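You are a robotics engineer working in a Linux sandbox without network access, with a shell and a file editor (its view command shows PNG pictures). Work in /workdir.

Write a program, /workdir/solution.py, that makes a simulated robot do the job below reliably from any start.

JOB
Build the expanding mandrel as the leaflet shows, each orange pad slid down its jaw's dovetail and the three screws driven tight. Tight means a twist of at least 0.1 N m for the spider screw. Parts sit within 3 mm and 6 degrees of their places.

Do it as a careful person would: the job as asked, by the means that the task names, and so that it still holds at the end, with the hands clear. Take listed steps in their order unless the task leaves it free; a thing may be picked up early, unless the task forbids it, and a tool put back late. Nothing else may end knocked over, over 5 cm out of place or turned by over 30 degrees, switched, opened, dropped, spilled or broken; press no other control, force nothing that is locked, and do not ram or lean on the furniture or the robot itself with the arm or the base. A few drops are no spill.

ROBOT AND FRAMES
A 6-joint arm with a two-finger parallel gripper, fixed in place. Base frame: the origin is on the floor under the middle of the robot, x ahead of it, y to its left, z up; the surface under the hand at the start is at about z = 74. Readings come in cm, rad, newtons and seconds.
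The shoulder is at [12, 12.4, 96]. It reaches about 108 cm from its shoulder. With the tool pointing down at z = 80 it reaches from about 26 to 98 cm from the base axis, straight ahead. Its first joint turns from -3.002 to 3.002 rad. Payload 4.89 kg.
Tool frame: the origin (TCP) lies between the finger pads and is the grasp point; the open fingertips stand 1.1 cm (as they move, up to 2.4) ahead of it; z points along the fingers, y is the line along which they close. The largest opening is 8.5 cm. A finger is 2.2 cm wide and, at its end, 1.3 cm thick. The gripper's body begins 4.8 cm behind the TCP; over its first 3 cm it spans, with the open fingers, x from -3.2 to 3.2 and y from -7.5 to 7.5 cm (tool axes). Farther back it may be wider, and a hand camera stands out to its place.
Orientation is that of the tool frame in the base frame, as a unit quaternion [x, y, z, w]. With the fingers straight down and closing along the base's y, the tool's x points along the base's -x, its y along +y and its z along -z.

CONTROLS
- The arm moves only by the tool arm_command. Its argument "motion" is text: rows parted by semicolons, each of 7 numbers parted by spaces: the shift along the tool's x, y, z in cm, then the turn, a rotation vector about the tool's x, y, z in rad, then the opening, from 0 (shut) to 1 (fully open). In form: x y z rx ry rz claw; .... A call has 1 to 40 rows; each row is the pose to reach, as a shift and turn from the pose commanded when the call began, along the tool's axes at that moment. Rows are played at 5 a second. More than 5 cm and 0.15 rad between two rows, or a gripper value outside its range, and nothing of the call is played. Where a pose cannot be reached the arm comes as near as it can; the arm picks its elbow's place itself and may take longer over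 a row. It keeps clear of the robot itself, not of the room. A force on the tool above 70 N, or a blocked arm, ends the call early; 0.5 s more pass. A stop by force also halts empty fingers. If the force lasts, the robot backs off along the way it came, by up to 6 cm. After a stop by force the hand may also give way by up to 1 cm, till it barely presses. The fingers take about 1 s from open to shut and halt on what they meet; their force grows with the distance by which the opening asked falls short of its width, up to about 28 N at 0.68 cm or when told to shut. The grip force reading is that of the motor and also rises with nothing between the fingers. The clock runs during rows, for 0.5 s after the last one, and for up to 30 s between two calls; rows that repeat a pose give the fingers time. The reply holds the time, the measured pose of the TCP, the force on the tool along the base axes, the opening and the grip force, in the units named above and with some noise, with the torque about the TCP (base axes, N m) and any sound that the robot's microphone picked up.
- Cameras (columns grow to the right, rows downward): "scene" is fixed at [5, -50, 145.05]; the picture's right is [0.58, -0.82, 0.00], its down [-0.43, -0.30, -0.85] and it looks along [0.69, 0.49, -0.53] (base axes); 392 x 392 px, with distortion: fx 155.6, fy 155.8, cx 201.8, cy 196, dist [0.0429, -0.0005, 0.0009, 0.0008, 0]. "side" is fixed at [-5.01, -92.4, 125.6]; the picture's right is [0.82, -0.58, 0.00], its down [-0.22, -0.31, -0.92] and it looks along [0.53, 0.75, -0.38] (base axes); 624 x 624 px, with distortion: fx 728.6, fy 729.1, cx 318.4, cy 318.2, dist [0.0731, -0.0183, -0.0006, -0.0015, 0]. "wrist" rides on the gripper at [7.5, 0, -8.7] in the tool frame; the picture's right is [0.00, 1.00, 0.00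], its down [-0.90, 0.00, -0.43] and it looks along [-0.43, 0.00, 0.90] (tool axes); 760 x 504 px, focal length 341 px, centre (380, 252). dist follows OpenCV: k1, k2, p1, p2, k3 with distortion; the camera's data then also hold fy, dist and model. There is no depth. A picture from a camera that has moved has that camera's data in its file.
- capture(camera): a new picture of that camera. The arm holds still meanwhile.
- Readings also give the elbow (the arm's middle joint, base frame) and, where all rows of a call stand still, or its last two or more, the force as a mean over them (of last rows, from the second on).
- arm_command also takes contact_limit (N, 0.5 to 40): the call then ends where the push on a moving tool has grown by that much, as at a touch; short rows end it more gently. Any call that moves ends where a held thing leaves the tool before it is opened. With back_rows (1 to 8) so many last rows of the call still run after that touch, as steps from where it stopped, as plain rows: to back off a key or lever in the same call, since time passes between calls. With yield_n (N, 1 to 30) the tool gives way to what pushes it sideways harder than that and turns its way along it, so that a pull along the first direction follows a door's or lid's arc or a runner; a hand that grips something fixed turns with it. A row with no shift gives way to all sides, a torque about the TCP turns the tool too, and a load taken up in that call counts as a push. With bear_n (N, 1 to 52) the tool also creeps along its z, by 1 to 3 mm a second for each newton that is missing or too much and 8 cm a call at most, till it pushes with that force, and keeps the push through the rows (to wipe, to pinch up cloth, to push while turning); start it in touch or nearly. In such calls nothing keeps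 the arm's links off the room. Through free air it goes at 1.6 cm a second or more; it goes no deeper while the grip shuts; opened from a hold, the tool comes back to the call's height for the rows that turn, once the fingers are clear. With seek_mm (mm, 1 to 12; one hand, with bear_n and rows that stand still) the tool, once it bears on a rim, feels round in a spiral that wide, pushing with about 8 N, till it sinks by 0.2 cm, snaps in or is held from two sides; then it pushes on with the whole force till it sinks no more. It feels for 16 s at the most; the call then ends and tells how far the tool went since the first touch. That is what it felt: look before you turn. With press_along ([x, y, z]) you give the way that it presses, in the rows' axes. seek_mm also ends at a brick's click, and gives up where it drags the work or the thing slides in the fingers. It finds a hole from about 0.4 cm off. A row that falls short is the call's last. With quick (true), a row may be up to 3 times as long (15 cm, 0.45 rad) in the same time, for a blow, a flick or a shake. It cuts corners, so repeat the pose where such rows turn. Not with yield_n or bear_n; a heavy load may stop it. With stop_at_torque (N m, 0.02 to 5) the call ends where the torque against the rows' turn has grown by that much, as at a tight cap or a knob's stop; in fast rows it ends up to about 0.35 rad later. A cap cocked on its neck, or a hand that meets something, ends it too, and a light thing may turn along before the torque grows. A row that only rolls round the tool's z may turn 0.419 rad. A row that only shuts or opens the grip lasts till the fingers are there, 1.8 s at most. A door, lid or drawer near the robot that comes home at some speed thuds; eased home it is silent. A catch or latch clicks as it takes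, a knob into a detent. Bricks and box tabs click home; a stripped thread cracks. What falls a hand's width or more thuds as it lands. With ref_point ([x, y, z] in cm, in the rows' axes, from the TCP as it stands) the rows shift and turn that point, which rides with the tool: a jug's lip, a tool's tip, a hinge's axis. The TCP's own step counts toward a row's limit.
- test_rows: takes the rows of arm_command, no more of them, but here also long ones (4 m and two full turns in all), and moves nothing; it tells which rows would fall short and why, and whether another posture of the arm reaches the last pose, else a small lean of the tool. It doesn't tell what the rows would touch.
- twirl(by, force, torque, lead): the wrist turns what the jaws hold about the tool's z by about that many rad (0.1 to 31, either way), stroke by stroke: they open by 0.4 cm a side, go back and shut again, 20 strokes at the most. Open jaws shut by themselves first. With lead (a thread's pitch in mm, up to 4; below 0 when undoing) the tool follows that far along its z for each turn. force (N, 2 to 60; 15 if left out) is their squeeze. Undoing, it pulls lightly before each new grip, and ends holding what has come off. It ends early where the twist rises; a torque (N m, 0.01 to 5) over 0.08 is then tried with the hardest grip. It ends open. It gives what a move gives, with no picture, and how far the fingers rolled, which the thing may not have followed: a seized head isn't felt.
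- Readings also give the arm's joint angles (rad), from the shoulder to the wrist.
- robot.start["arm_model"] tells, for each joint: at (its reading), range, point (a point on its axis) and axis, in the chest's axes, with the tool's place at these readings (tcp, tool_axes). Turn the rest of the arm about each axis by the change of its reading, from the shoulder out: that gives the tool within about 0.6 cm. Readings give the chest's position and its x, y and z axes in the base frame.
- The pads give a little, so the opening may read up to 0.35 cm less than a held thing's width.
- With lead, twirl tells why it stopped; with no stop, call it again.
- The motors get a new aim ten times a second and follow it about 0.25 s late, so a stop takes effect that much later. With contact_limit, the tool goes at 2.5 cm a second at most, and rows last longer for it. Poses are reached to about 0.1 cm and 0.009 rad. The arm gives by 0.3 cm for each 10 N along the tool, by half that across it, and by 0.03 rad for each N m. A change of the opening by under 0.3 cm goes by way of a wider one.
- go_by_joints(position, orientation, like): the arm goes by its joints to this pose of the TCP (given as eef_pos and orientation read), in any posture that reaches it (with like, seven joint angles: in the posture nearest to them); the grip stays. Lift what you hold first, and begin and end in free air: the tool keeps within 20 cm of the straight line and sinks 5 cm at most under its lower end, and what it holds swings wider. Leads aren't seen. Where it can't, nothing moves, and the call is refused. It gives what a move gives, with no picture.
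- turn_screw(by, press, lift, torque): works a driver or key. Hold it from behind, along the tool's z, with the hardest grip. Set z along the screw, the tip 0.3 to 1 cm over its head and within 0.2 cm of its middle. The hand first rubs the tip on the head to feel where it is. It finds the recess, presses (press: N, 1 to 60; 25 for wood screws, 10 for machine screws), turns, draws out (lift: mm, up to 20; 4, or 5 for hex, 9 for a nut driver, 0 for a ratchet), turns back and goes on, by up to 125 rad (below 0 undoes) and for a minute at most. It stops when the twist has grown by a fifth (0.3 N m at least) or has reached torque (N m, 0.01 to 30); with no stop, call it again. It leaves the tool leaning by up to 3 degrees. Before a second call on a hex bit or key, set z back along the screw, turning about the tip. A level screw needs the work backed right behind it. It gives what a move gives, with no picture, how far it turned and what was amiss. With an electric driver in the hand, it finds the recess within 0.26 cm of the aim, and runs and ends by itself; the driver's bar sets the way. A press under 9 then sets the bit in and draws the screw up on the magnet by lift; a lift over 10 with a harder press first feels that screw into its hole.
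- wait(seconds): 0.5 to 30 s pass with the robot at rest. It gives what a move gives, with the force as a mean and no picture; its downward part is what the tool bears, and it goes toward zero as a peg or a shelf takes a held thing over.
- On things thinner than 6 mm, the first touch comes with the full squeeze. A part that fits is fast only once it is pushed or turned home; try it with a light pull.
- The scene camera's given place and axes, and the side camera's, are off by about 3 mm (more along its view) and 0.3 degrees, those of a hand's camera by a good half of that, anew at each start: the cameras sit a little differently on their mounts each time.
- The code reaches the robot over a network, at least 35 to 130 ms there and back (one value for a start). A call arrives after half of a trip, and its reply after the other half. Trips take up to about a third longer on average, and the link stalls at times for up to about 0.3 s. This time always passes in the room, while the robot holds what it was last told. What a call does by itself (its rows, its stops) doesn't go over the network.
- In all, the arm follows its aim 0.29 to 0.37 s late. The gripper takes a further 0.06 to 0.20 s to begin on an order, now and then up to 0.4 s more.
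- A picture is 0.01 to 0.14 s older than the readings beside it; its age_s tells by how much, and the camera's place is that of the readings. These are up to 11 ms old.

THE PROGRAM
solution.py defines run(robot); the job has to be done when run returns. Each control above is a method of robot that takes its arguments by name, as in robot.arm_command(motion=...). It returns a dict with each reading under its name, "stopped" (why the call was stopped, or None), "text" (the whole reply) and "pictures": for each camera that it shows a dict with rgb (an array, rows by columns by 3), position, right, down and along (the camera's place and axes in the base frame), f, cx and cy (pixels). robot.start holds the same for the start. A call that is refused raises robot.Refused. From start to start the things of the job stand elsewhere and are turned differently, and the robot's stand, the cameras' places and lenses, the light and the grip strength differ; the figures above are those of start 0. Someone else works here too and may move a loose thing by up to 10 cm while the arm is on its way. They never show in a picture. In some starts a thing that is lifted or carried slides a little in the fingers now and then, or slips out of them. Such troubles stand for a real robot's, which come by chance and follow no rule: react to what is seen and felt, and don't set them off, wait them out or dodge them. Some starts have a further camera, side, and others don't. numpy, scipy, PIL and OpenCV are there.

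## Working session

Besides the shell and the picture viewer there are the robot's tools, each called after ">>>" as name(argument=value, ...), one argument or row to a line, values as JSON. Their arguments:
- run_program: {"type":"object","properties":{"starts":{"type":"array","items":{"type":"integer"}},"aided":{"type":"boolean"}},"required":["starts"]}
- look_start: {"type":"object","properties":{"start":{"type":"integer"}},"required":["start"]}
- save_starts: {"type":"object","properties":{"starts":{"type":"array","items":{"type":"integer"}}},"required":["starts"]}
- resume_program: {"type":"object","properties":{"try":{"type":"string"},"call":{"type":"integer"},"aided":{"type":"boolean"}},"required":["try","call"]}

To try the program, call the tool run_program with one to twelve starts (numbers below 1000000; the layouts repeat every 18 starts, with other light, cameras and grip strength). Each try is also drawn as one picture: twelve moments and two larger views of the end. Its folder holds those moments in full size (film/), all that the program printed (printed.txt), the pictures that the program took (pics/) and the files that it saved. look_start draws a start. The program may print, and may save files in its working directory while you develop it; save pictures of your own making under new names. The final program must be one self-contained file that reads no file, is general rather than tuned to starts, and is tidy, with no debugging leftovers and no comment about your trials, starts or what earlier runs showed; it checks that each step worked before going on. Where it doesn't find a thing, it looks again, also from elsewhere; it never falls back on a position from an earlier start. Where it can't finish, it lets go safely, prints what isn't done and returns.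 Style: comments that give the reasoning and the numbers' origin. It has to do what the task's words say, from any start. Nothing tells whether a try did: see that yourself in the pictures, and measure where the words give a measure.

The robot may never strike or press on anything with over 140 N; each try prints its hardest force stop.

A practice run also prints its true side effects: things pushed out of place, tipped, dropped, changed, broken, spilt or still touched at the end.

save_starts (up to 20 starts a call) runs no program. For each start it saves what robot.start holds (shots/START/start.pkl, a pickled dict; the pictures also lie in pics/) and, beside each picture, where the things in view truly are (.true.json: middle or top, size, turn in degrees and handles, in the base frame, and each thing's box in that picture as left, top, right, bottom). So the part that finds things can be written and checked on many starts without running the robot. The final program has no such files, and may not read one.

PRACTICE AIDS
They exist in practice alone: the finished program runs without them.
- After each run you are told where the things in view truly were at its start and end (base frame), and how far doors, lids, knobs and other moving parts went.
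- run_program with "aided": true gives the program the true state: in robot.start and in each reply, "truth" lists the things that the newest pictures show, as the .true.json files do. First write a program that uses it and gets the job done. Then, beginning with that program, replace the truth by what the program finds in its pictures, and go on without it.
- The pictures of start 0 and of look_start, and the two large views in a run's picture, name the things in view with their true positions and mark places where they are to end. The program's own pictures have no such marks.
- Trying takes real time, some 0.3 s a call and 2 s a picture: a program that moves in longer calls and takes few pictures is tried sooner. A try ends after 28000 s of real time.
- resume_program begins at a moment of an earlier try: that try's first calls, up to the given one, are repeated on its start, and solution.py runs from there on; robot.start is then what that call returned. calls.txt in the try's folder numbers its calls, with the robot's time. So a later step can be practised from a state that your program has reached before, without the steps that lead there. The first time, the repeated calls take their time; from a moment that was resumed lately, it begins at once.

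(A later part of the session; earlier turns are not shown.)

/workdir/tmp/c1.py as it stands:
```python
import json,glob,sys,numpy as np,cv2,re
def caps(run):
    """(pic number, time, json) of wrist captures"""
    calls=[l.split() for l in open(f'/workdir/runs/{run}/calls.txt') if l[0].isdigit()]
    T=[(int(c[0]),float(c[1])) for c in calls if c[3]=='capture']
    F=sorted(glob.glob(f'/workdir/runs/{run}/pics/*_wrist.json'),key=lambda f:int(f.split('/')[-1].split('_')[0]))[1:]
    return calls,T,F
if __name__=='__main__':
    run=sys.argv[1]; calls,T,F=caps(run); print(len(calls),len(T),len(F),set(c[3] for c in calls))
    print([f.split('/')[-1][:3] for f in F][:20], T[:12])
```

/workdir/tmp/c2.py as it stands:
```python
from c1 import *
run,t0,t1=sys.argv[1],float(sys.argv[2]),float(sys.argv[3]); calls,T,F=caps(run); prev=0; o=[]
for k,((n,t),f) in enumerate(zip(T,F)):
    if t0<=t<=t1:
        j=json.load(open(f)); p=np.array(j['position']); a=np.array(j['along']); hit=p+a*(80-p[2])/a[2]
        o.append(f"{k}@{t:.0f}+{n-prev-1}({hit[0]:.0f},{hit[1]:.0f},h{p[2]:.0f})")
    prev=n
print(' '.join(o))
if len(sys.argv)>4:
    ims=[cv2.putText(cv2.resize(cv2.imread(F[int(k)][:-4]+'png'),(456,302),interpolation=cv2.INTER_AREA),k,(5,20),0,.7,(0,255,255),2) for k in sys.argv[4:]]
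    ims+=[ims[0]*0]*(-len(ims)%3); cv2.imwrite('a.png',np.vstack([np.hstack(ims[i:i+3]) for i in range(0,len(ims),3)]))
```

```bash
cd /workdir/tmp && python3 c2.py 039_start1026 0 3000; echo; python3 c2.py 039_start1028 0 3000; echo;  python3 c2.py 039_start1031 0 3000
```

```text
0@5+2(73,-9,h127) 1@8+1(65,21,h128) 2@11+1(49,44,h128) 3@17+2(62,27,h127) 4@20+1(73,1,h128) 5@23+1(67,-29,h128) 6@25+1(49,-52,h127) 7@30+1(45,-20,h118) 8@34+1(52,-18,h109) 9@38+1(52,-10,h118) 10@40+1(51,-11,h109) 11@50+1(69,-37,h103) 12@54+1(63,-45,h95) 13@72+1(49,21,h106) 14@77+1(76,-6,h106) 15@82+1(80,-5,h106) 16@89+1(43,-55,h106) 17@92+1(85,-57,h100) 18@102+1(82,34,h106) 19@107+1(47,-2,h96) 20@111+1(45,1,h91) 21@158+20(49,-17,h98) 22@162+1(38,-8,h97) 23@172+1(36,-5,h91) 24@203+16(45,-13,h100) 25@206+1(41,-27,h97) 26@216+1(38,-26,h91) 27@251+19(45,-17,h100) 28@254+1(63,-5,h97) 29@262+1(62,-9,h91) 30@301+20(49,-4,h96) 31@305+1(49,-41,h97) 32@308+1(49,-45,h91) 33@348+20(58,-21,h96) 34@352+1(61,-41,h104) 35@356+1(53,-52,h98) 36@365+1(50,-50,h91) 37@414+26(49,-26,h97) 38@418+1(61,-41,h103) 39@423+1(61,-40,h96) 40@455+11(51,-46,h97) 41@466+1(49,-49,h91) 42@517+28(58,-10,h97) 43@519+1(56,-2,h97) 44@530+1(54,-5,h91) 45@576+24(49,-3,h100) 46@578+1(50,5,h97) 47@583+1(51,1,h90) 48@633+18(43,-8,h100) 49@636+1(47,11,h97) 50@643+1(44,10,h90) 51@686+21(59,-9,h100) 52@690+1(41,9,h97) 53@697+1(38,7,h90) 54@748+24(59,-21,h100) 55@752+1(58,10,h96) 56@761+1(55,9,h90) 57@802+17(39,-17,h100) 58@806+1(39,28,h97) 59@809+1(41,24,h90) 60@860+23(48,-27,h100) 61@863+1(69,1,h97) 62@866+1(69,4,h91) 63@914+21(49,-19,h101) 64@918+1(53,24,h99) 65@920+1(53,28,h90) 66@953+14(47,-20,h107) 67@957+1(43,-16,h97) 68@961+1(46,-21,h97) 69@965+1(52,-20,h97) 70@975+2(55,-15,h97) 71@979+1(51,-10,h97) 72@982+1(45,-10,h97) 73@988+1(58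,-28,h95) 74@991+1(59,-28,h95) 75@1024+15(47,-21,h104) 76@1026+1(45,-31,h95) 77@1030+1(48,-31,h91) 78@1058+13(37,-17,h104) 79@1061+1(41,1,h96) 80@1072+2(40,3,h99) 81@1078+1(42,-1,h91) 82@1111+18(51,-4,h104) 83@1257+62(55,-37,h120)

0@9+2(49,53,h127) 1@12+1(23,70,h127) 2@18+2(44,66,h127) 3@21+1(69,43,h128) 4@24+1(81,11,h127) 5@27+1(68,28,h118) 6@31+1(70,35,h109) 7@35+1(63,39,h118) 8@37+1(64,38,h109) 9@46+1(94,33,h103) 10@50+1(98,24,h95) 11@69+1(70,66,h101) 12@73+1(39,63,h106) 13@78+1(70,50,h95) 14@81+1(67,50,h90) 15@122+15(67,32,h98) 16@124+1(63,21,h97) 17@128+1(62,24,h91) 18@213+47(80,27,h98) 19@216+1(79,27,h99) 20@266+25(67,38,h100) 21@269+1(48,38,h97) 22@279+2(46,40,h101) 23@283+1(51,39,h91) 24@321+21(58,41,h97) 25@324+1(78,23,h98) 26@327+1(82,20,h91) 27@361+14(76,36,h96) 28@364+1(84,14,h97) 29@369+1(83,12,h91) 30@415+26(68,30,h100) 31@429+2(87,20,h97) 32@446+3(93,19,h108) 33@507+22(62,23,h96) 34@513+1(104,14,h94) 35@518+1(102,14,h88) 36@520+1(103,15,h94) 37@523+1(103,9,h94) 38@526+1(101,8,h89) 39@571+22(61,33,h100) 40@573+1(55,29,h97) 41@578+1(53,51,h97) 42@584+1(49,52,h90) 43@625+20(69,45,h100) 44@628+1(40,46,h97) 45@632+1(38,44,h90) 46@673+19(56,34,h100) 47@676+1(46,57,h97) 48@681+1(49,55,h90) 49@715+15(57,42,h100) 50@718+1(55,64,h97) 51@721+1(56,60,h90) 52@777+24(60,26,h100) 53@780+1(32,55,h97) 54@784+1(36,56,h90) 55@845+32(76,37,h100) 56@848+1(55,29,h97) 57@853+1(53,29,h92) 58@884+12(50,39,h97) 59@889+1(49,36,h90) 60@938+20(69,25,h100) 61@941+1(60,47,h96) 62@944+1(62,50,h90) 63@993+22(66,30,h101) 64@997+1(56,78,h95) 65@1000+1(54,77,h90) 66@1042+20(70,34,h107) 67@1045+1(61,29,h97) 68@1048+1(67,28,h97) 69@1052+1(71,33,h97) 70@1061+2(70,38,h97) 71@1064+1(63,39,h97) 72@1068+1(59,35,h97) 73@1070+1(52,46,h95) 74@1073+1(49,48,h91) 75@1106+17(67,37,h104) 76@1109+1(75,15,h96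) 77@1112+1(73,17,h91) 78@1146+18(76,30,h104) 79@1150+1(69,67,h92) 80@1154+1(68,67,h90) 81@1183+13(65,27,h104) 82@1258+28(102,40,h114) 83@1351+42(102,40,h115) 84@1418+30(101,40,h115) 85@1483+28(102,40,h115) 86@1546+27(102,40,h114) 87@1611+29(102,40,h115) 88@1676+29(102,40,h115) 89@1744+31(101,40,h114) 90@1814+33(101,40,h114) 91@1880+30(102,40,h114) 92@2030+71(102,40,h114)

0@8+2(48,54,h128) 1@11+1(21,68,h128) 2@17+2(43,67,h127) 3@20+1(68,44,h128) 4@26+2(62,61,h127) 5@29+1(29,79,h127) 6@32+1(41,75,h127) 7@35+1(70,52,h127) 8@38+1(86,19,h127) 9@42+1(66,32,h118) 10@46+1(59,29,h109) 11@56+2(55,36,h118) 12@60+1(62,38,h109) 13@68+1(90,33,h103) 14@72+1(92,23,h95) 15@89+1(46,63,h106) 16@96+1(75,57,h106) 17@103+1(83,-1,h106) 18@107+1(81,1,h106) 19@125+3(20,70,h106) 20@132+1(71,17,h95) 21@140+1(73,16,h90) 22@185+18(60,35,h98) 23@188+1(73,33,h97) 24@203+1(72,31,h91) 25@241+19(64,30,h100) 26@244+1(64,14,h97) 27@251+1(66,12,h91) 28@287+19(59,30,h100) 29@290+1(85,16,h97) 30@298+1(86,14,h91) 31@333+15(56,33,h100) 32@339+1(95,19,h97) 33@345+1(94,17,h98) 34@396+23(58,37,h100) 35@400+1(82,-2,h97) 36@408+1(80,-0,h91) 37@447+20(62,38,h100) 38@454+1(93,5,h97) 39@461+1(97,8,h91) 40@513+27(71,36,h96) 41@516+1(62,21,h97) 42@528+1(48,35,h97) 43@542+1(47,33,h90) 44@580+16(55,26,h100) 45@583+1(45,42,h97) 46@592+1(43,40,h90) 47@635+20(52,42,h100) 48@637+1(31,48,h97) 49@643+1(35,48,h90) 50@684+18(64,45,h100) 51@687+1(55,70,h97) 52@691+1(57,67,h90) 53@735+16(65,25,h100) 54@748+3(25,63,h97) 55@760+2(25,66,h90) 56@804+21(72,37,h100) 57@807+1(62,21,h97) 58@819+1(59,23,h90) 59@848+13(71,14,h97) 60@858+1(72,16,h91) 61@903+19(51,34,h100) 62@906+1(56,57,h97) 63@910+1(57,53,h91) 64@954+20(59,37,h101) 65@958+1(39,76,h99) 66@961+1(41,73,h90) 67@1002+20(60,38,h107) 68@1006+1(56,29,h97) 69@1010+1(62,28,h97) 70@1013+1(66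,32,h97) 71@1024+2(65,38,h97) 72@1027+1(59,40,h97) 73@1031+1(54,35,h97) 74@1033+1(59,45,h96) 75@1044+1(58,46,h92) 76@1073+13(58,36,h104) 77@1075+1(55,45,h95) 78@1087+2(54,46,h99) 79@1093+1(57,44,h91) 80@1124+14(54,33,h104) 81@1127+1(36,52,h95) 82@1132+1(38,50,h91) 83@1164+15(67,36,h104) 84@1168+1(72,32,h104) 85@1172+1(67,27,h104) 86@1182+2(63,32,h104) 87@1187+1(56,29,h97) 88@1190+1(62,28,h97) 89@1193+1(67,32,h97) 90@1203+2(65,38,h97) 91@1206+1(59,40,h97) 92@1210+1(55,35,h97) 93@1221+1(72,30,h104) 94@1226+1(66,28,h104) 95@1235+2(64,34,h104) 96@1451+61(97,19,h114) 97@1454+1(56,29,h97) 98@1457+1(62,28,h97) 99@1460+1(66,32,h97) 100@1471+2(65,38,h97) 101@1474+1(59,39,h97) 102@1477+1(54,35,h97) 103@1489+1(72,31,h103) 104@1494+1(66,28,h104) 105@1503+2(64,34,h104) 106@1714+68(97,19,h114) 107@1717+1(56,29,h97) 108@1720+1(62,28,h97) 109@1723+1(67,32,h97) 110@1733+2(65,38,h97) 111@1736+1(59,40,h97) 112@1739+1(55,35,h97) 113@1752+1(72,30,h103) 114@1756+1(69,36,h103) 115@1760+1(63,34,h103) 116@1815+17(76,23,h96) 117@1820+1(78,22,h91) 118@1848+14(63,33,h104) 119@2131+139(97,19,h114)
```

```bash
cd /workdir && sed -n 200,760p src/60_job.py
```

```text
                away = cell_distances(CELLS.reshape(-1, 3)[worth.argmax()])
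                points = CELLS[unseen & (away < 140 / sight)] + UP
                reach = 0.72 * self.lens['f'] / sight
                view = self.look(points[::len(points) // 150 + 1], reach, shun)
                if view is not None:
                    world.see(view)
                if view is None or len(shun) > 1 or world.sight[away == 0] >= sight:
                    world.sight[away < 3], shun = np.maximum(world.sight[away < 3], sight), []

    def examine(self, thing):
        """Measure a loose thing from close by. False if it isn't there.

        One side will do for what stands upright. What seems to lie, or has given trouble, may be
        half hidden or propped on something, so it is looked at from three.
        """
        world, shun, views = self.world, [], []
        is_plain = thing.tries < 3 and not world.may_lean(thing.kind, thing.middle)
        for farther in (1.0, 1.2, 1.0):
            view, thing.sight = self.look_at(thing, shun, farther), 0.0
            views += [view] * (view is not None)
            if view and is_plain and not thing.rest:
                world.see(view)
                if thing not in world.loose or thing.sight > 0 and not thing.rest:
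                    break
        else:
            world.settle(views, thing)
            for view in views:
                world.see(view)
        if thing in world.loose and not thing.sight:
            world.loose.remove(thing)
        if thing not in world.loose:
            world.doubt(thing.middle, 15)  # a thing may be moved by 10 cm
        return thing in world.loose

    def choose(self, kind):
        """The next loose part of a kind, after a search if none is known; None if that is in vain.

        Those nearest the base go first, since the growing mandrel leaves them ever less room.
        Those that lie go later, when there is more room to stand them up.
        """
        world, focus, base = self.world, self.arm.aim[:3, 3], self.world.fixed['base']
        if not any(thing.kind == kind and thing.tries < DOUBTFUL for thing in world.loose):
            self.search_bench([kind], focus)
        known = [thing for thing in world.loose if thing.kind == kind]
        self.vain_searches = 0 if known else self.vain_searches + 1
        if self.vain_searches > 2:
            raise Failure(f'a {kind} is not to be found')
        if not known:
            world.doubt(focus, 200)
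        return min(known, default=None, key=lambda thing: (
            thing.tries, thing.rest > 0, distance(thing.pose, base.pose)))

    def find_on_base(self, kind):
        """A part of this kind that lies on the base or on the fitted parts, if there is one.

        Once a search of the bench has failed, one on top of a thing near the base counts too.
        """
        world, evidence, shun = self.world, [], []
        reach = 22 if self.vain_searches else PLATE_RADIUS + 1  # the records show about 22 cm
        base, others = world.fixed['base'], [world.fixed['base']] + world.fitted
        self.withdraw()
        for record in [r for r in self.records if set(r.fitted) <= set(world.fitted)][-6:]:
            self.arm.opening = record.opening
            if self.go(record.tool):
                view = self.picture()
                before = View(record.picture, self.tint, view.free, self.mount_error)
                newer = view.cover(set(world.fitted) - set(record.fitted), 0.3)
                evidence.append((view, changes(before, view) * ~newer))
        hull = evidence and Hull(kind, evidence, base, others, reach)
        if not hull or hull.is_empty:
            return None
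        guesses, self.arm.opening = hull.guesses(), FULLY_OPEN
        rough = guesses[0].at(guesses[0].pose)
        seated = (Thing(kind, seat(kind, place)) for place in self.places(kind))
        guesses.append(min(seated, key=lambda thing: np.linalg.norm(thing.middle - hull.peak)))
        world.fixed[kind] = guesses[0]  # the hand has to keep clear of it
        close = [view for view in (self.look_at(guesses[0], shun) for _ in range(3)) if view]
        del world.fixed[kind]
        views = close + [view for view, _ in evidence]
        thing = best_guess(views, [(refine(views, t, others, FREE), t) for t in guesses], others)
        thing = thing or kind == 'screw' and rough  # its edges may not show against the plate
        if thing and distance(pose(thing.middle), base.pose) < reach + 1 and not any(
                np.linalg.norm(thing.middle - other.middle) < 1.5 for other in world.loose):
            return thing
        return None

    # ---- Taking and putting -----------------------------------------------------------------

    def is_in_place(self, thing):
        """A last look from over the thing: someone may have moved it meanwhile."""
        view, now = self.picture(), thing.at(thing.pose)
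        if fit([view], now, 0.5, self.world.things([thing])) < 0.5:  # its edges can't tell
            evidence = self.world.evidence(view, thing.shape.colour, [thing])
            return agreement(view, thing, evidence)[1] < 0.35
        spot = PINCHES[thing.kind][0].spot
        shift = np.linalg.norm(apply(now.pose, spot) - apply(thing.pose, spot))
        # This one steep view can mislead, so it counts for less against repeated measurements.
        return shift < 0.25 * max(thing.tries, 1)

    def take(self, plan):
        """Grip a thing. False, with the hand empty and clear, if that fails."""
        arm, grasp = self.arm, plan.grasp
        arm.opening = grasp.opening
        if not self.go(self.hover(grasp.tool)) or (
                plan.thing in self.world.loose and not self.is_in_place(plan.thing)):
            return False
        arm.come_down(grasp.tool, 0.1)
        # The fingers centre the thing between them; along them it stays where it was.
        short = (inverse(arm.tool) @ grasp.tool)[:3, 3] * (1, 0, 1)
        depth, least, most = 0.3, grasp.width - 0.35, grasp.width + 0.35
        if not grasp.exact:  # to be put aside, it only has to be held somehow, if need be askew
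            depth, least, most = 0.5, 0.6 * grasp.width, max(1.4 * grasp.width, grasp.opening - 0.8)
        if np.linalg.norm(short) > depth or not least < arm.grip(0) < most:
            arm.grip(grasp.opening)
            self.withdraw()
            return False
        held = grasp.held.at(shifted(grasp.held.pose, short))
        self.held = grasp._replace(width=arm.gap, held=held)
        self.world.remove(plan.thing)
        self.draw_clear()
        return True

    def draw_clear(self):
        """What reaches under the edge of the base's plate is drawn out before it is lifted."""
        arm, held, base = self.arm, self.held.held, self.world.fixed['base']
        points = apply(arm.tool @ held.pose, held.shape.skeleton) - base.pose[:3, 3]
        nearest = min(points * (1, 1, 0), key=np.linalg.norm)
        under = PLATE_RADIUS + 0.2 - np.linalg.norm(nearest)
        if under > 0 and points[:, 2].min() < 1:
            arm.slide(shifted(arm.aim, under * unit(nearest) + 0.2 * UP), 0.15, PUSH)

    def check_grip(self):
        if self.arm.gap < self.held.width - 0.4:
            raise Stopped('the fingers are empty')

    def carry(self, place):
        """Bring what is held over a place, and return the tool's pose for that place."""
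        goal = place @ inverse(self.held.held.pose)
        self.withdraw()
        arrived = self.go(self.hover(goal))
        self.check_grip()
        return goal if arrived else None

    def release(self, place):
        """Let go of what is held, now at that place, and lift the hand clear of it."""
        thing = self.held.held.at(place)
        self.arm.rise(0.05)  # takes the push off
        self.arm.grip(release_gap(self.held))
        self.held = None
        self.world.add(thing)
        self.withdraw()
        return thing

    def insert(self, place):
        """Lower what is held into its place by feel. How far over its seat it ends, or None."""
        arm, held = self.arm, self.held.held
        entry, slack = SEATING[held.kind]
        goal = self.carry(place)
        if goal is None:
            return None
        arm.come_down(shifted(goal, (entry + 0.3) * UP), point=held.pose[:3, 3])
        # The driver's tip is 18 cm from the grip, so its place is known less well.
        for count, nudge in enumerate(NUDGES * (2.5 if held.kind == 'driver' else 1)):
            aim = shifted(goal, place[:3, :2] @ nudge)
            if any(nudge):
                arm.rise(goal[2, 3] + entry + 0.15 - arm.aim[2, 3])
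                arm.slide(shifted(aim, (arm.aim[2, 3] - aim[2, 3]) * UP), 0.15, TOUCH)
            # A long fit is only pushed on once a light touch has found its mouth.
            if entry < 1:
                arm.slide(shifted(aim, -0.4 * UP), 0.1, TOUCH)
            elif arm.slide(shifted(aim, (entry - 0.45) * UP), 0.1, TOUCH):
                arm.slide(shifted(aim, -0.4 * UP), 0.15, PUSH)
            self.check_grip()
            # A jaw that stays short under the rim's top, nudged every way, has slid in the fingers.
            if arm.tool[2, 3] - goal[2, 3] < (0.54 if held.kind == 'jaw' and count > 3 else slack):
                return arm.tool[2, 3] - goal[2, 3]
        return None

    def press_home(self, pad):
        """Push a pad down with the shut fingertips. True if its top is then where it should be."""
        arm = self.arm
        top = apply(pad.pose, (0.3, 0, 3.4 + tip_depth(0)))
        goal = pose(top, tool_axes(tool_angles(arm.aim)[0]))
        arm.opening = 0.0
        if not self.go(self.hover(shifted(goal, 1.5 * UP))):
            return False
        arm.grip(0)
        arm.slide(shifted(goal, -0.4 * UP), 0.15, PUSH)
        return abs(arm.tool[2, 3] - goal[2, 3]) < 0.25

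    @staticmethod
    def ways_to_lie(thing):
        """How to put a thing down, best first: upright, or half of the way there, or as it is."""
        if thing.kind == 'driver':
            return [1]  # it can't stand on its bit
        is_upside_down = thing.pose[2, 2] < -0.7
        halfway = [k for k in (3, 4, 1, 2) if is_upside_down and k < len(thing.shape.rests)]
        return dict.fromkeys([0, *halfway, thing.rest])

    def spots(self, kind, rest, near):
        """Poses, in one way of lying, at a few free spots that the arm reaches with ease."""
        world, shape = self.world, SHAPES[kind]
        radius = cell_distances(self.arm.shoulder)
        room = np.minimum(world.room_left(), world.inset) * world.bare
        cost = cell_distances(near) + 10 * np.maximum(shape.radius + 6 - room, 0)
        cost[(room < 3) | (radius < 50) | (radius > 80)] = np.inf
        # To stand a lying thing up, the hand leans toward its top: it needs room and reach there.
        points, places = np.vstack([shape.skeleton, 8 * UP, 16 * UP]), []
        while len(places) < 36 and np.isfinite(cost.min()):
            spot = CELLS.reshape(-1, 3)[cost.argmin()]
            cost[cell_distances(spot) < 10] = np.inf
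            for place in (frame @ shape.rests[rest] for frame in spins(pose(spot), 12)):
                under = apply(place, points)
                # The last joint's range has a gap, and a pocket may call for either way round.
                is_handy = rest or abs(np.sin(self.arm.roll(place))) > 0.45
                if is_handy and on_map(room, under).min() > 2 and on_map(radius, under)[-1] < 82:
                    places.append(place)
        return places

    def set_down(self, place=None):
        """Put what is held on the bench, at the given place or a free one."""
        arm, held = self.arm, self.held.held
        for _ in range(3):
            for rest in self.ways_to_lie(held.at(self.held.tool @ held.pose)):
                if place is None:
                    room, grasp = Room(arm, self.world.things()), self.held._replace(tool=arm.aim)
                    spots = self.spots(held.kind, rest, arm.aim[:3, 3])
                    place = best_place(room, grasp, spots, AMPLE)
            if place is None:
                break
            goal = self.carry(place)
            if goal is not None and arm.slide(shifted(goal, 1.4 * UP), 0.35, TOUCH):
                arm.slide(shifted(goal, -0.6 * UP), 0.12, TOUCH)
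                self.check_grip()
                return self.release(place)
            # An early touch: something stands there unseen.
            self.world.bare[cell_distances(place[:3, 3]) < 7] = False
            place = None
        raise Failure(f'there is nowhere to put the {held.kind} down')

    # ---- The leaflet's steps ----------------------------------------------------------------

    def places(self, kind):
        """The poses that are still open to a part of this kind."""
        base = self.world.fixed['base'].pose
        pockets = spins(base @ level(0, 0, 0, np.pi / 6), 6)  # they lie to either side of the posts
        jaws = [thing.pose for thing in self.world.fitted if thing.kind == 'jaw']
        places = {
            'spring': spins(base @ level(0, 0, PLATE + SPRING_DROP), 12),
            'jaw': [pocket @ level(JAW_RADIUS, 0, PLATE) for pocket in pockets],
            'pad': [jaw @ level(PAD_OFFSET, 0, LEDGE) for jaw in jaws],
            'cone': spins(base @ level(0, 0, SPINDLE - SEATING['cone'][0]), 12),
            'spider': spins(base @ level(0, 0, POST), 3),
            'screw': [place for frame in spins(base, 3)
                      for place in spins(frame @ level(POST_RADIUS, 0, SCREW_SET), 24)],
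        }[kind]
        return [place for place in places if not any(
            thing.kind == kind and distance(thing.pose, place) < 2 for thing in self.world.fitted)]

    def plan_aside(self, thing, but=()):
        """A plan to put a thing on a free spot, as if the things in `but` were not there."""
        in_block, things = thing is self.world.fixed.get('driver'), self.world.things(but)
        drawn = [[self.drawn_driver()]] * in_block
        for rest in self.ways_to_lie(thing):
            choices = [self.spots(thing.kind, rest, thing.middle)] + drawn
            plan = plan_move(self.arm, things, thing, choices, in_block, AMPLE)
            if plan is not None:
                return plan
        return None

    def plan_detour(self, thing):
        """For a part that can't go straight to its place: put it, or what is in its way, aside."""
        world, plan = self.world, self.plan_aside(thing)
        parts = [other for other in world.loose if other.kind in PARTS and other is not thing]
        driver = [other for other in world.fixed.values() if other.kind == 'driver']
        for movable in (parts, parts + driver):
            wish = None if plan else self.plan_aside(thing, movable)
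            for other in movable if wish else ():
                tool, opening = wish.grasp.tool, wish.grasp.opening
                is_in_way = Room(self.arm, [other], 0).way_down(tool, opening, AMPLE) < AMPLE
                if is_in_way and not plan and (other in driver or self.examine(other)):
                    plan = self.plan_aside(other)
        return plan

    def confirm(self, thing):
        """Check in a picture that a part sits within the task's 3 mm and 6 degrees of its place."""
        shun, others = [], self.world.things([thing])
        angle, reaches = np.radians(6) if thing.shape.spin else np.inf, (0.5,)
        if thing.kind == 'spider':  # it has to do better, or the screws won't pass through its eyes
            angle, reaches = 0.03, (1.2, 0.5)
        # A part in its place shows over 0.7 of its edges, the small screw over 0.55.
        least = 0.5 if thing.kind == 'screw' else 0.62
        for _ in range(4):
            view, seen = self.look_at(thing, shun), thing.at(thing.pose)
            support = view and [fit([view], seen, reach, others) for reach in reaches][-1]
            if not view or support < least or distance(seen.pose, thing.pose) > 0.3:
                continue
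            if angle_between(seen.pose, thing.pose) < angle:
                thing.pose = seen.pose
                self.record_fit(thing, view)
                return True
            if thing.kind == 'spider':
                self.align_spider(seen, pose(seen.pose[:3, 3], thing.pose[:3, :3]), others)
        return False

    def align_spider(self, spider, place, others):
        """Turn the spider on the spindle, by its hub, till its eyes are over the posts."""
        plan = plan_move(self.arm, others, spider, [[place]], True)
        if plan is not None and self.take(plan):
            self.arm.travel([place @ inverse(self.held.held.pose)])
            self.world.remove(self.release(place))

    def record_fit(self, thing, view):
        """Keep pictures against which the next parts would show, should they fall on the base."""
        if thing.kind == 'spider':
            # A screw would be lost from view between the jaws, so each gap gets a picture.
            floor = plane_grid(np.array([7.5, 0, PLATE + 0.5]), 2, 7).reshape(-1, 3)
            for frame in spins(self.world.fixed['base'].pose, 6):
                view = self.look(apply(frame, floor[abs(floor[:, 1]) > 0.8]), 21, [])
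                if view is not None:
                    self.record(view)
        elif thing.kind not in ('screw', *self.world.missing()):  # no stray may be in the picture
            self.record(view)

    def accept(self, thing, is_home):
        """Count a part as fitted if it is seen in its place. A pad may need a push first."""
        self.world.fitted.append(thing)
        accepted = False
        try:
            accepted = (is_home or self.press_home(thing)) and self.confirm(thing)
        finally:
            if not accepted:
                self.give_up(thing)
        return accepted

    def give_up(self, thing):
        """A part is not in its place after all: it may lie on the base or on the bench nearby."""
        self.world.fitted.remove(thing)
        self.world.doubt(thing.middle, 25)
        self.astray = 4

    def clear_base(self, kind):
        """Take a stray part off the base, unless it has dropped into a place of its own."""
        world, thing = self.world, self.find_on_base(kind)
        tries = self.astray - 1 if thing else 0
        for place in self.places(kind) if thing else ():
            seated = Thing(kind, seat(kind, place))
            off = (thing.middle - seated.middle) * (1, 1, kind != 'pad')  # a pad may stick halfway
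            slant = np.hypot(*thing.pose[2, :2]) * thing.shape.radius
            if np.linalg.norm(off) < 0.4 and slant < 0.3:
                if self.accept(seated, kind != 'pad'):
                    thing, tries = None, 0
                break
        self.astray = tries
        if thing is not None:
            world.fixed[kind] = thing
            try:
                plan = self.plan_aside(thing)
                if plan is not None and self.take(plan):
                    self.set_down(plan.places[0])
                    self.astray = 0
                elif kind == 'screw':
                    self.rake(thing)
            finally:
                world.fixed.pop(kind, None)

    def put_aside(self, thing):
        plan = self.plan_detour(thing)
        if plan is None or not self.take(plan):
            return False
        self.set_down(plan.places[0])
        return True

    def try_part(self, kind):
        """One try at fitting a part of this kind."""
        if self.astray:
            return self.clear_base(kind)
        world, thing = self.world, self.choose(kind)
        if thing is None:
            self.astray = 4
            return
        thing.tries += 1
        if not self.examine(thing):
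            return
        # A screw can be righted on its way; any other part is first stood up and measured again.
        is_ready = kind == 'screw' or thing.pose[2, 2] > 0.99
        plan = is_ready and plan_move(self.arm, world.things(), thing, [self.places(kind)], True)
        if plan and self.take(plan):
            height = self.insert(plan.places[0])
            if height is None:
                self.set_down()  # it may have slid in the fingers; a new grip puts that right
                self.astray = 4 * (kind in world.missing())  # or a stray one may be in the way
            else:
                thing = self.release(seat(kind, plan.places[0]))
                world.loose.remove(thing)
                self.accept(thing, kind != 'pad' or height < 0.2)
        elif thing.tries > 1 or not is_ready:  # the others have had their turn
            if (plan or not self.put_aside(thing)) and kind == 'screw' and thing.tries > 2:
                self.rake(thing)

    def recover(self):
        """After a move has ended early: note what is lost, get clear, and put down what is held."""
        lost = self.held and self.arm.grip(0) < self.held.width - 0.4 and self.held.held.kind
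        if lost:
            self.held = None
            self.world.doubt(self.arm.tool[:3, 3], 30)
        if lost == 'driver':
            self.check_block()  # if it slips out early, it drops back in
        elif lost:
            self.astray = 4
        self.withdraw()
        if self.held and self.held.held.kind == 'driver':
            self.return_driver()
        elif self.held:
            self.set_down()

    def persist(self, step, is_done, tries, trouble):
        """Repeat a step, with a recovery from each mishap, till its aim is reached."""
        mishap = False
        for _ in range(tries):
            try:
                if mishap:
                    self.recover()
                    mishap = False
                if is_done():
                    return
                step()
            except Stopped:
                mishap = True
        if mishap or not is_done():
            raise Failure(trouble)

    def fit_parts(self):
        for kind, count in PARTS.items():
            self.persist(lambda: self.try_part(kind),
                         lambda: [thing.kind for thing in self.world.fitted].count(kind) == count,
                         20 + 6 * count, f'a {kind} would not go into its place')

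    # ---- The driver -------------------------------------------------------------------------

    def drawn_driver(self):
        """A place that, with the 6 cm of any way down, has the bit clear of the block."""
        return shifted(self.driver_home, 3 * UP)

    def check_block(self):
        """See whether the driver stands in its block; if not, it counts as missing."""
        world, shun = self.world, []
        driver = world.fixed.setdefault('driver', Thing('driver', self.driver_home))
        self.arm.opening = FULLY_OPEN
        # Nine tenths of its body are yellow; the rest is the black patches.
        for view in filter(None, (self.look_at(driver, shun) for _ in range(3))):
            if agreement(view, driver, np.float32(view.classes['yellow']))[0] > 0.7:
                return
        world.remove(driver)
        world.doubt(driver.middle, 30)

    def return_driver(self):
        if self.insert(self.driver_home) is None:
            self.set_down()
        else:
            self.release(self.driver_home)
            self.check_block()

    def stand_driver(self):
        """Bring a driver that lies on the bench back into its block."""
        driver = self.choose('driver')
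        if driver and self.examine(driver):
            choices = [[self.driver_home], [self.drawn_driver()]]
            plan = plan_move(self.arm, self.world.things(), driver, choices, True)
            if plan is None:
                self.put_aside(driver)
            elif self.take(plan):
                self.return_driver()

    def rake(self, screw):
        """Push a screw that the fingers can't get at into the open, with the driver's thin bit."""
        arm, world, ways = self.arm, self.world, circle(1, 0, sides=24)
        if 'driver' not in world.fixed:
            return self.stand_driver()
        driver, base = world.fixed['driver'], world.fixed['base']
        plan = plan_move(arm, world.things(), driver, [[self.drawn_driver()]], True)
        space = np.minimum(world.room_left([screw]), world.inset)
        ways = ways[np.argsort(-sum(on_map(space, screw.middle + far * ways) for far in (3, 6)))]
        ways = ways[:10] * max(3.5, PLATE_RADIUS + 2.5 - distance(pose(screw.middle), base.pose))
        # The screw may swing round the bit, so there is a stroke to either side as well.
        room = Room(arm, world.things([screw, driver]))
        strokes = [stroke for aside in (0, 0.7, -0.7) * bool(plan)
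                   if (stroke := plan_stroke(room, plan.grasp, screw, ways, aside))]
        if not strokes or not self.take(plan):
            return
        world.doubt(screw.middle, 15)
        for place, way in strokes:
            axis = place[:3, 2]
            entry = self.carry(shifted(place, 7 * axis))
            if entry is not None:
                arm.come_down(entry, point=self.held.held.pose[:3, 3])
                if not (arm.slide(shifted(entry, -5.5 * axis), 0.3, 2.0)
                        and arm.slide(shifted(entry, -7.2 * axis), 0.1, 2.0)):
                    arm.rise(0.15)  # just off what it has touched
                arm.slide(shifted(arm.aim, way), 0.15, TOUCH)
                arm.slide(shifted(arm.aim, (entry[2, 3] - arm.aim[2, 3]) * axis), 0.5, TOUCH)
        world.remove(screw)
        self.return_driver()

    def find_recess(self, goal, top):
        """Touch a screw's head, too lightly to start the driver, till the bit is in the recess.

        The recess is 0.15 to 0.3 cm deep. If the first touch isn't at the height that is due,
        the highest one stands for the head's top: the driver may have slid in the grip.
        """
        arm, tip, heights = self.arm, self.held.held.pose[:3, 3], []
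        for probe in PROBES:
            aim = shifted(goal, probe)
            arm.come_down(shifted(aim, 1.8 * UP), point=tip)
            is_empty = arm.slide(shifted(aim, -0.4 * UP), 0.08, 2.0)
            self.check_grip()
            height = (apply(arm.tool, tip) - apply(goal, tip))[2]
            depth = max(heights, default=top) - height
            if not is_empty and 0.11 < depth < 0.36:
                return True
            heights.append(height)
            arm.rise(goal[2, 3] + 2.4 - arm.aim[2, 3])
            if is_empty:
                self.give_up(min((thing for thing in self.world.fitted if thing.kind == 'screw'),
                                 key=lambda screw: distance(screw.pose, goal @ pose(tip))))
            if is_empty or depth > 0.45:  # beside the head, the bit might lever the screw out
                break
        return False

    def drive(self, post, place):
        """Run one screw home. The driver starts when it is pushed on with more than 6 N."""
        arm, goal = self.arm, self.carry(place)
        for _ in range(2):
            if goal is None or not self.find_recess(goal, self.slack[post]):
                break
            # A screw runs 0.6 cm to its seat; a twist that comes sooner would be a jam.
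            start = arm.tool[2, 3]
            home = max(goal[2, 3] + 0.3, start - 0.45)
            for _ in range(2):
                # The stop is set at twice the 0.1 N m that the task asks for.
                twisted = arm.drive(apply(arm.tool @ self.held.held.pose, np.zeros(3)), 14, 0.2)
                if twisted and goal[2, 3] - 0.4 < arm.tool[2, 3] < home:
                    return True
            self.slack[post] = np.clip(self.slack[post] + arm.tool[2, 3] - start, 0.3, HEAD_TOP)
            arm.rise(goal[2, 3] + 3 - arm.aim[2, 3])
        return False

    def use_driver(self):
        """One try at driving the slack screws, from the block and back: it centres the bit."""
        world, posts = self.world, list(self.slack)
        self.fit_parts()  # the bit may have found a screw missing
        if 'driver' not in world.fixed:
            return self.stand_driver()
        frames = spins(world.fixed['base'].pose, 3)
        choices = [spins(frames[k] @ level(POST_RADIUS, 0, BIT_HOME), 12) for k in posts]
        plan = plan_move(self.arm, world.things(), world.fixed['driver'],
                         choices + [[self.drawn_driver()]], True)
        if plan is None or not self.take(plan):
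            self.measure_holder()
            self.check_block()
            return
```

```bash
cd /workdir/tmp && python3 c2.py 039_start1028 1140 3000 78 79 80 81 82 83 84 85 91 92
```

```text
78@1146+18(76,30,h104) 79@1150+1(69,67,h92) 80@1154+1(68,67,h90) 81@1183+13(65,27,h104) 82@1258+28(102,40,h114) 83@1351+42(102,40,h115) 84@1418+30(101,40,h115) 85@1483+28(102,40,h115) 86@1546+27(102,40,h114) 87@1611+29(102,40,h115) 88@1676+29(102,40,h115) 89@1744+31(101,40,h114) 90@1814+33(101,40,h114) 91@1880+30(102,40,h114) 92@2030+71(102,40,h114)
```

View /workdir/tmp/a.png

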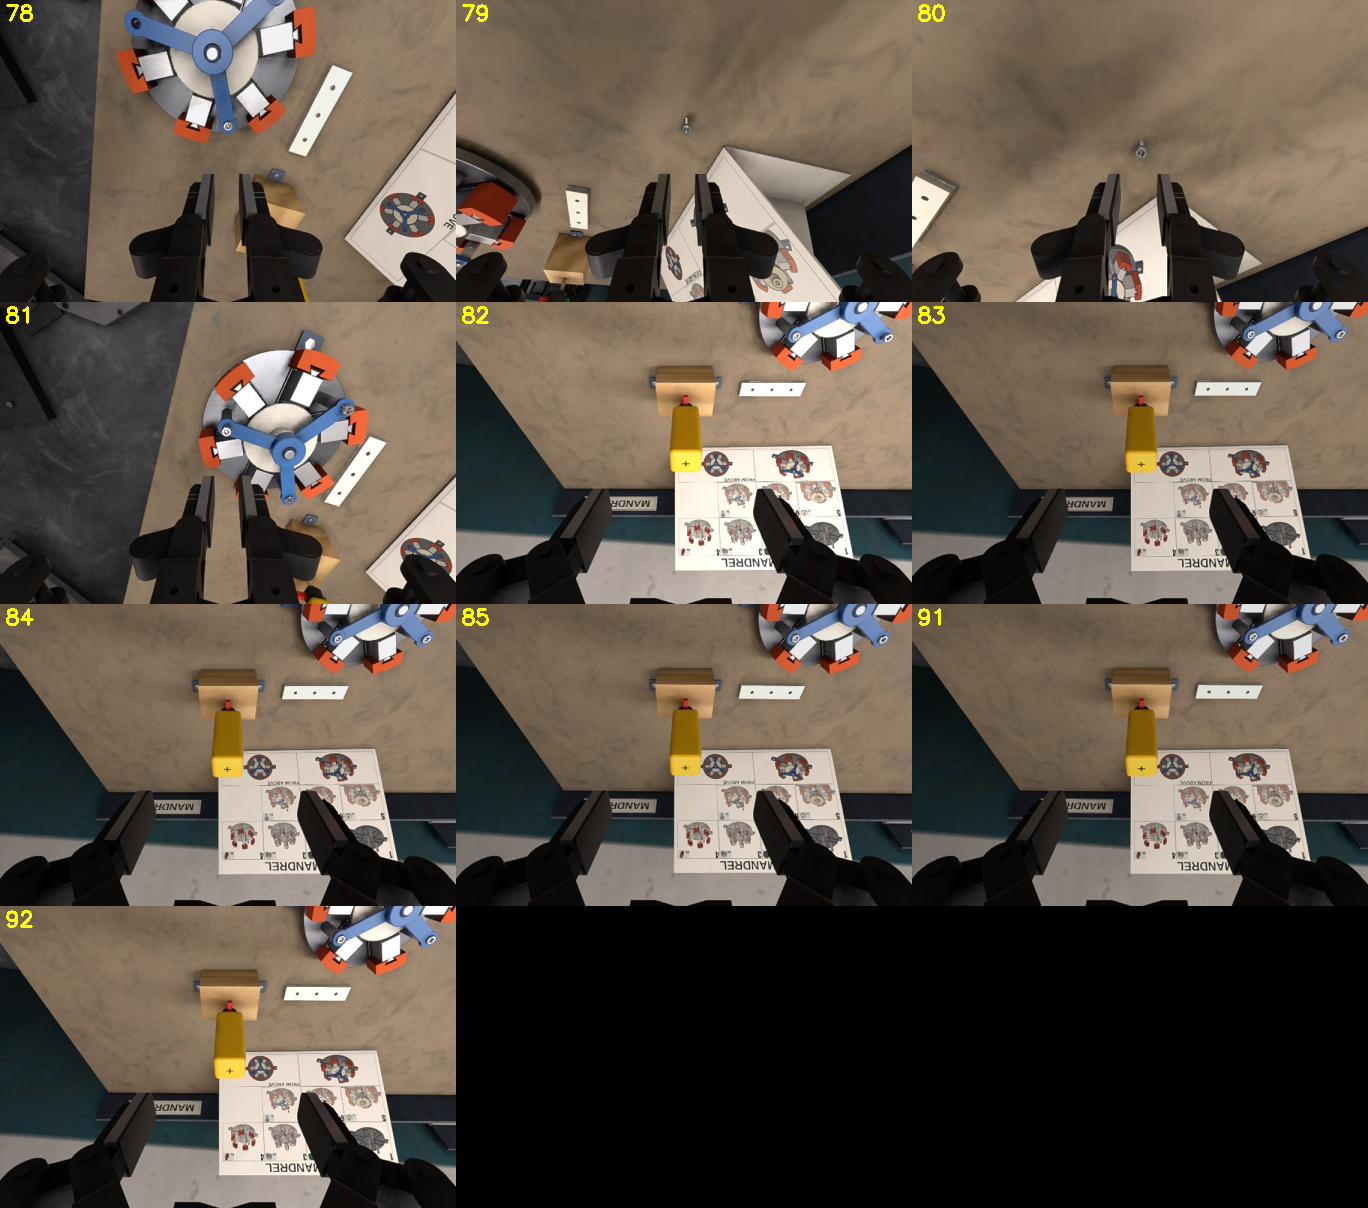

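```bash
cd /workdir && sed -n 760,900p src/60_job.py; awk '$2>1183 && $2<1490' runs/039_start1028/calls.txt | awk '{printf "%s:%.1f ", $1, $2-p; p=$2; if($4=="capture") print "CAP"}'; echo;  awk '$2>1880' runs/039_start1028/calls.txt | awk '{printf "%s:%.1f ", $1, $2-p; p=$2; if($4=="capture") print "CAP"}'
```

```text
            return
        for post, place in zip(posts, plan.places):
            is_tight, top = self.drive(post, place), self.slack.pop(post)
            if not is_tight:
                self.slack[post] = top  # next time, with a new grip, it comes last
                break
        self.return_driver()

    def build(self):
        self.find_fixtures()
        self.search_bench(PARTS, self.world.fixed['base'].middle)
        self.fit_parts()
        self.persist(self.use_driver, lambda: not self.slack and 'driver' in self.world.fixed,
                     15, 'the screws would not all be driven, and the driver put back')

    def finish(self):
        """Put down what is still held, and leave the hand open high over the work."""
        self.recover()
        bearing, radius, _, yaw, _ = self.arm.stance(self.arm.aim)
        if self.go(self.arm.tool_at(bearing, min(radius, 55), TABLE + 34, yaw, 0)):
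            self.arm.grip(FULLY_OPEN)


def run(robot):
    job = Job(robot)
    for step in (job.build, job.finish):
        try:
            step()
        except (Failure, Stopped, robot.Refused) as trouble:
            print('Stopped:', trouble)
    fitted = [thing.kind for thing in job.world.fitted]
    left = [f'{count - fitted.count(kind)} {kind}(s) not fitted' for kind, count in PARTS.items()
            if fitted.count(kind) < count]
    if job.slack:
        left.append(f'{len(job.slack)} screw(s) not tight')
    if job.driver_home is not None and 'driver' not in job.world.fixed:
        left.append('the driver is not in its block')
    print('Not done: ' + ', '.join(left) if left else 'The mandrel is built, its screws tight.')
576:1186.2 577:1.6 578:4.8 579:2.1 580:3.3 581:3.8 582:1.6 583:1.6 584:1.5 585:3.6 586:5.9 587:1.6 588:1.6 589:1.6 590:2.0 591:5.1 592:1.6 593:2.0 594:1.6 595:1.7 596:2.0 597:2.6 598:8.7 599:1.9 600:1.1 601:1.8 602:2.8 603:2.0 604:0.2 CAP
605:2.3 606:1.5 607:1.6 608:4.4 609:2.1 610:3.2 611:2.7 612:1.5 613:1.8 614:1.6 615:1.3 616:1.2 617:1.1 618:1.4 619:3.8 620:5.9 621:1.8 622:1.6 623:1.6 624:1.5 625:1.6 626:1.4 627:1.3 628:5.7 629:1.5 630:2.1 631:1.6 632:1.6 633:2.1 634:1.4 635:1.4 636:2.5 637:2.4 638:1.4 639:1.3 640:2.4 641:8.7 642:1.2 643:1.1 644:2.2 645:2.5 646:2.0 647:0.1 CAP
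648:2.2 649:1.6 650:4.5 651:2.0 652:3.2 653:2.0 654:1.6 655:2.1 656:1.4 657:1.4 658:1.4 659:1.3 660:5.5 661:1.6 662:2.1 663:1.5 664:1.9 665:1.6 666:1.6 667:1.3 668:1.4 669:1.3 670:1.4 671:2.6 672:8.7 673:2.2 674:1.1 675:1.8 676:2.8 677:1.7 678:0.1 CAP
679:2.2 680:1.6 681:1.5 682:4.4 683:1.3 684:1.4 685:2.2 686:3.2 687:2.0 688:1.6 689:1.5 690:1.6 691:5.6 692:1.5 693:2.1 694:1.5 695:1.8 696:1.4 697:1.4 698:1.3 699:1.4 700:2.5 701:8.8 702:1.8 703:1.1 704:2.8 705:3.0 706:1.8 707:0.1 CAP
708:2.1 709:1.6 
893:1882.0 894:1.6 895:4.5 896:2.2 897:3.2 898:2.0 899:1.5 900:1.8 901:1.5 902:4.0 903:7.9 904:8.0 905:1.6 906:1.5 907:1.4 908:1.3 909:1.4 910:1.4 911:1.3 912:1.4 913:3.9 914:1.5 915:1.4 916:1.7 917:1.4 918:1.4 919:1.3 920:1.4 921:4.3 922:1.6 923:1.6 924:1.6 925:1.3 926:1.4 927:2.4 928:1.4 929:1.5 930:1.8 931:1.3 932:1.2 933:1.4 934:1.3 935:2.3 936:1.3 937:1.6 938:1.5 939:2.1 940:1.4 941:1.3 942:1.6 943:1.4 944:1.3 945:1.4 946:1.4 947:2.4 948:5.9 949:1.5 950:2.2 951:1.5 952:1.6 953:2.1 954:1.4 955:1.4 956:1.5 957:1.4 958:3.1 959:8.3 960:1.2 961:2.0 962:2.6 963:1.7 964:0.0 CAP
965:2.5 966:1.6 
```

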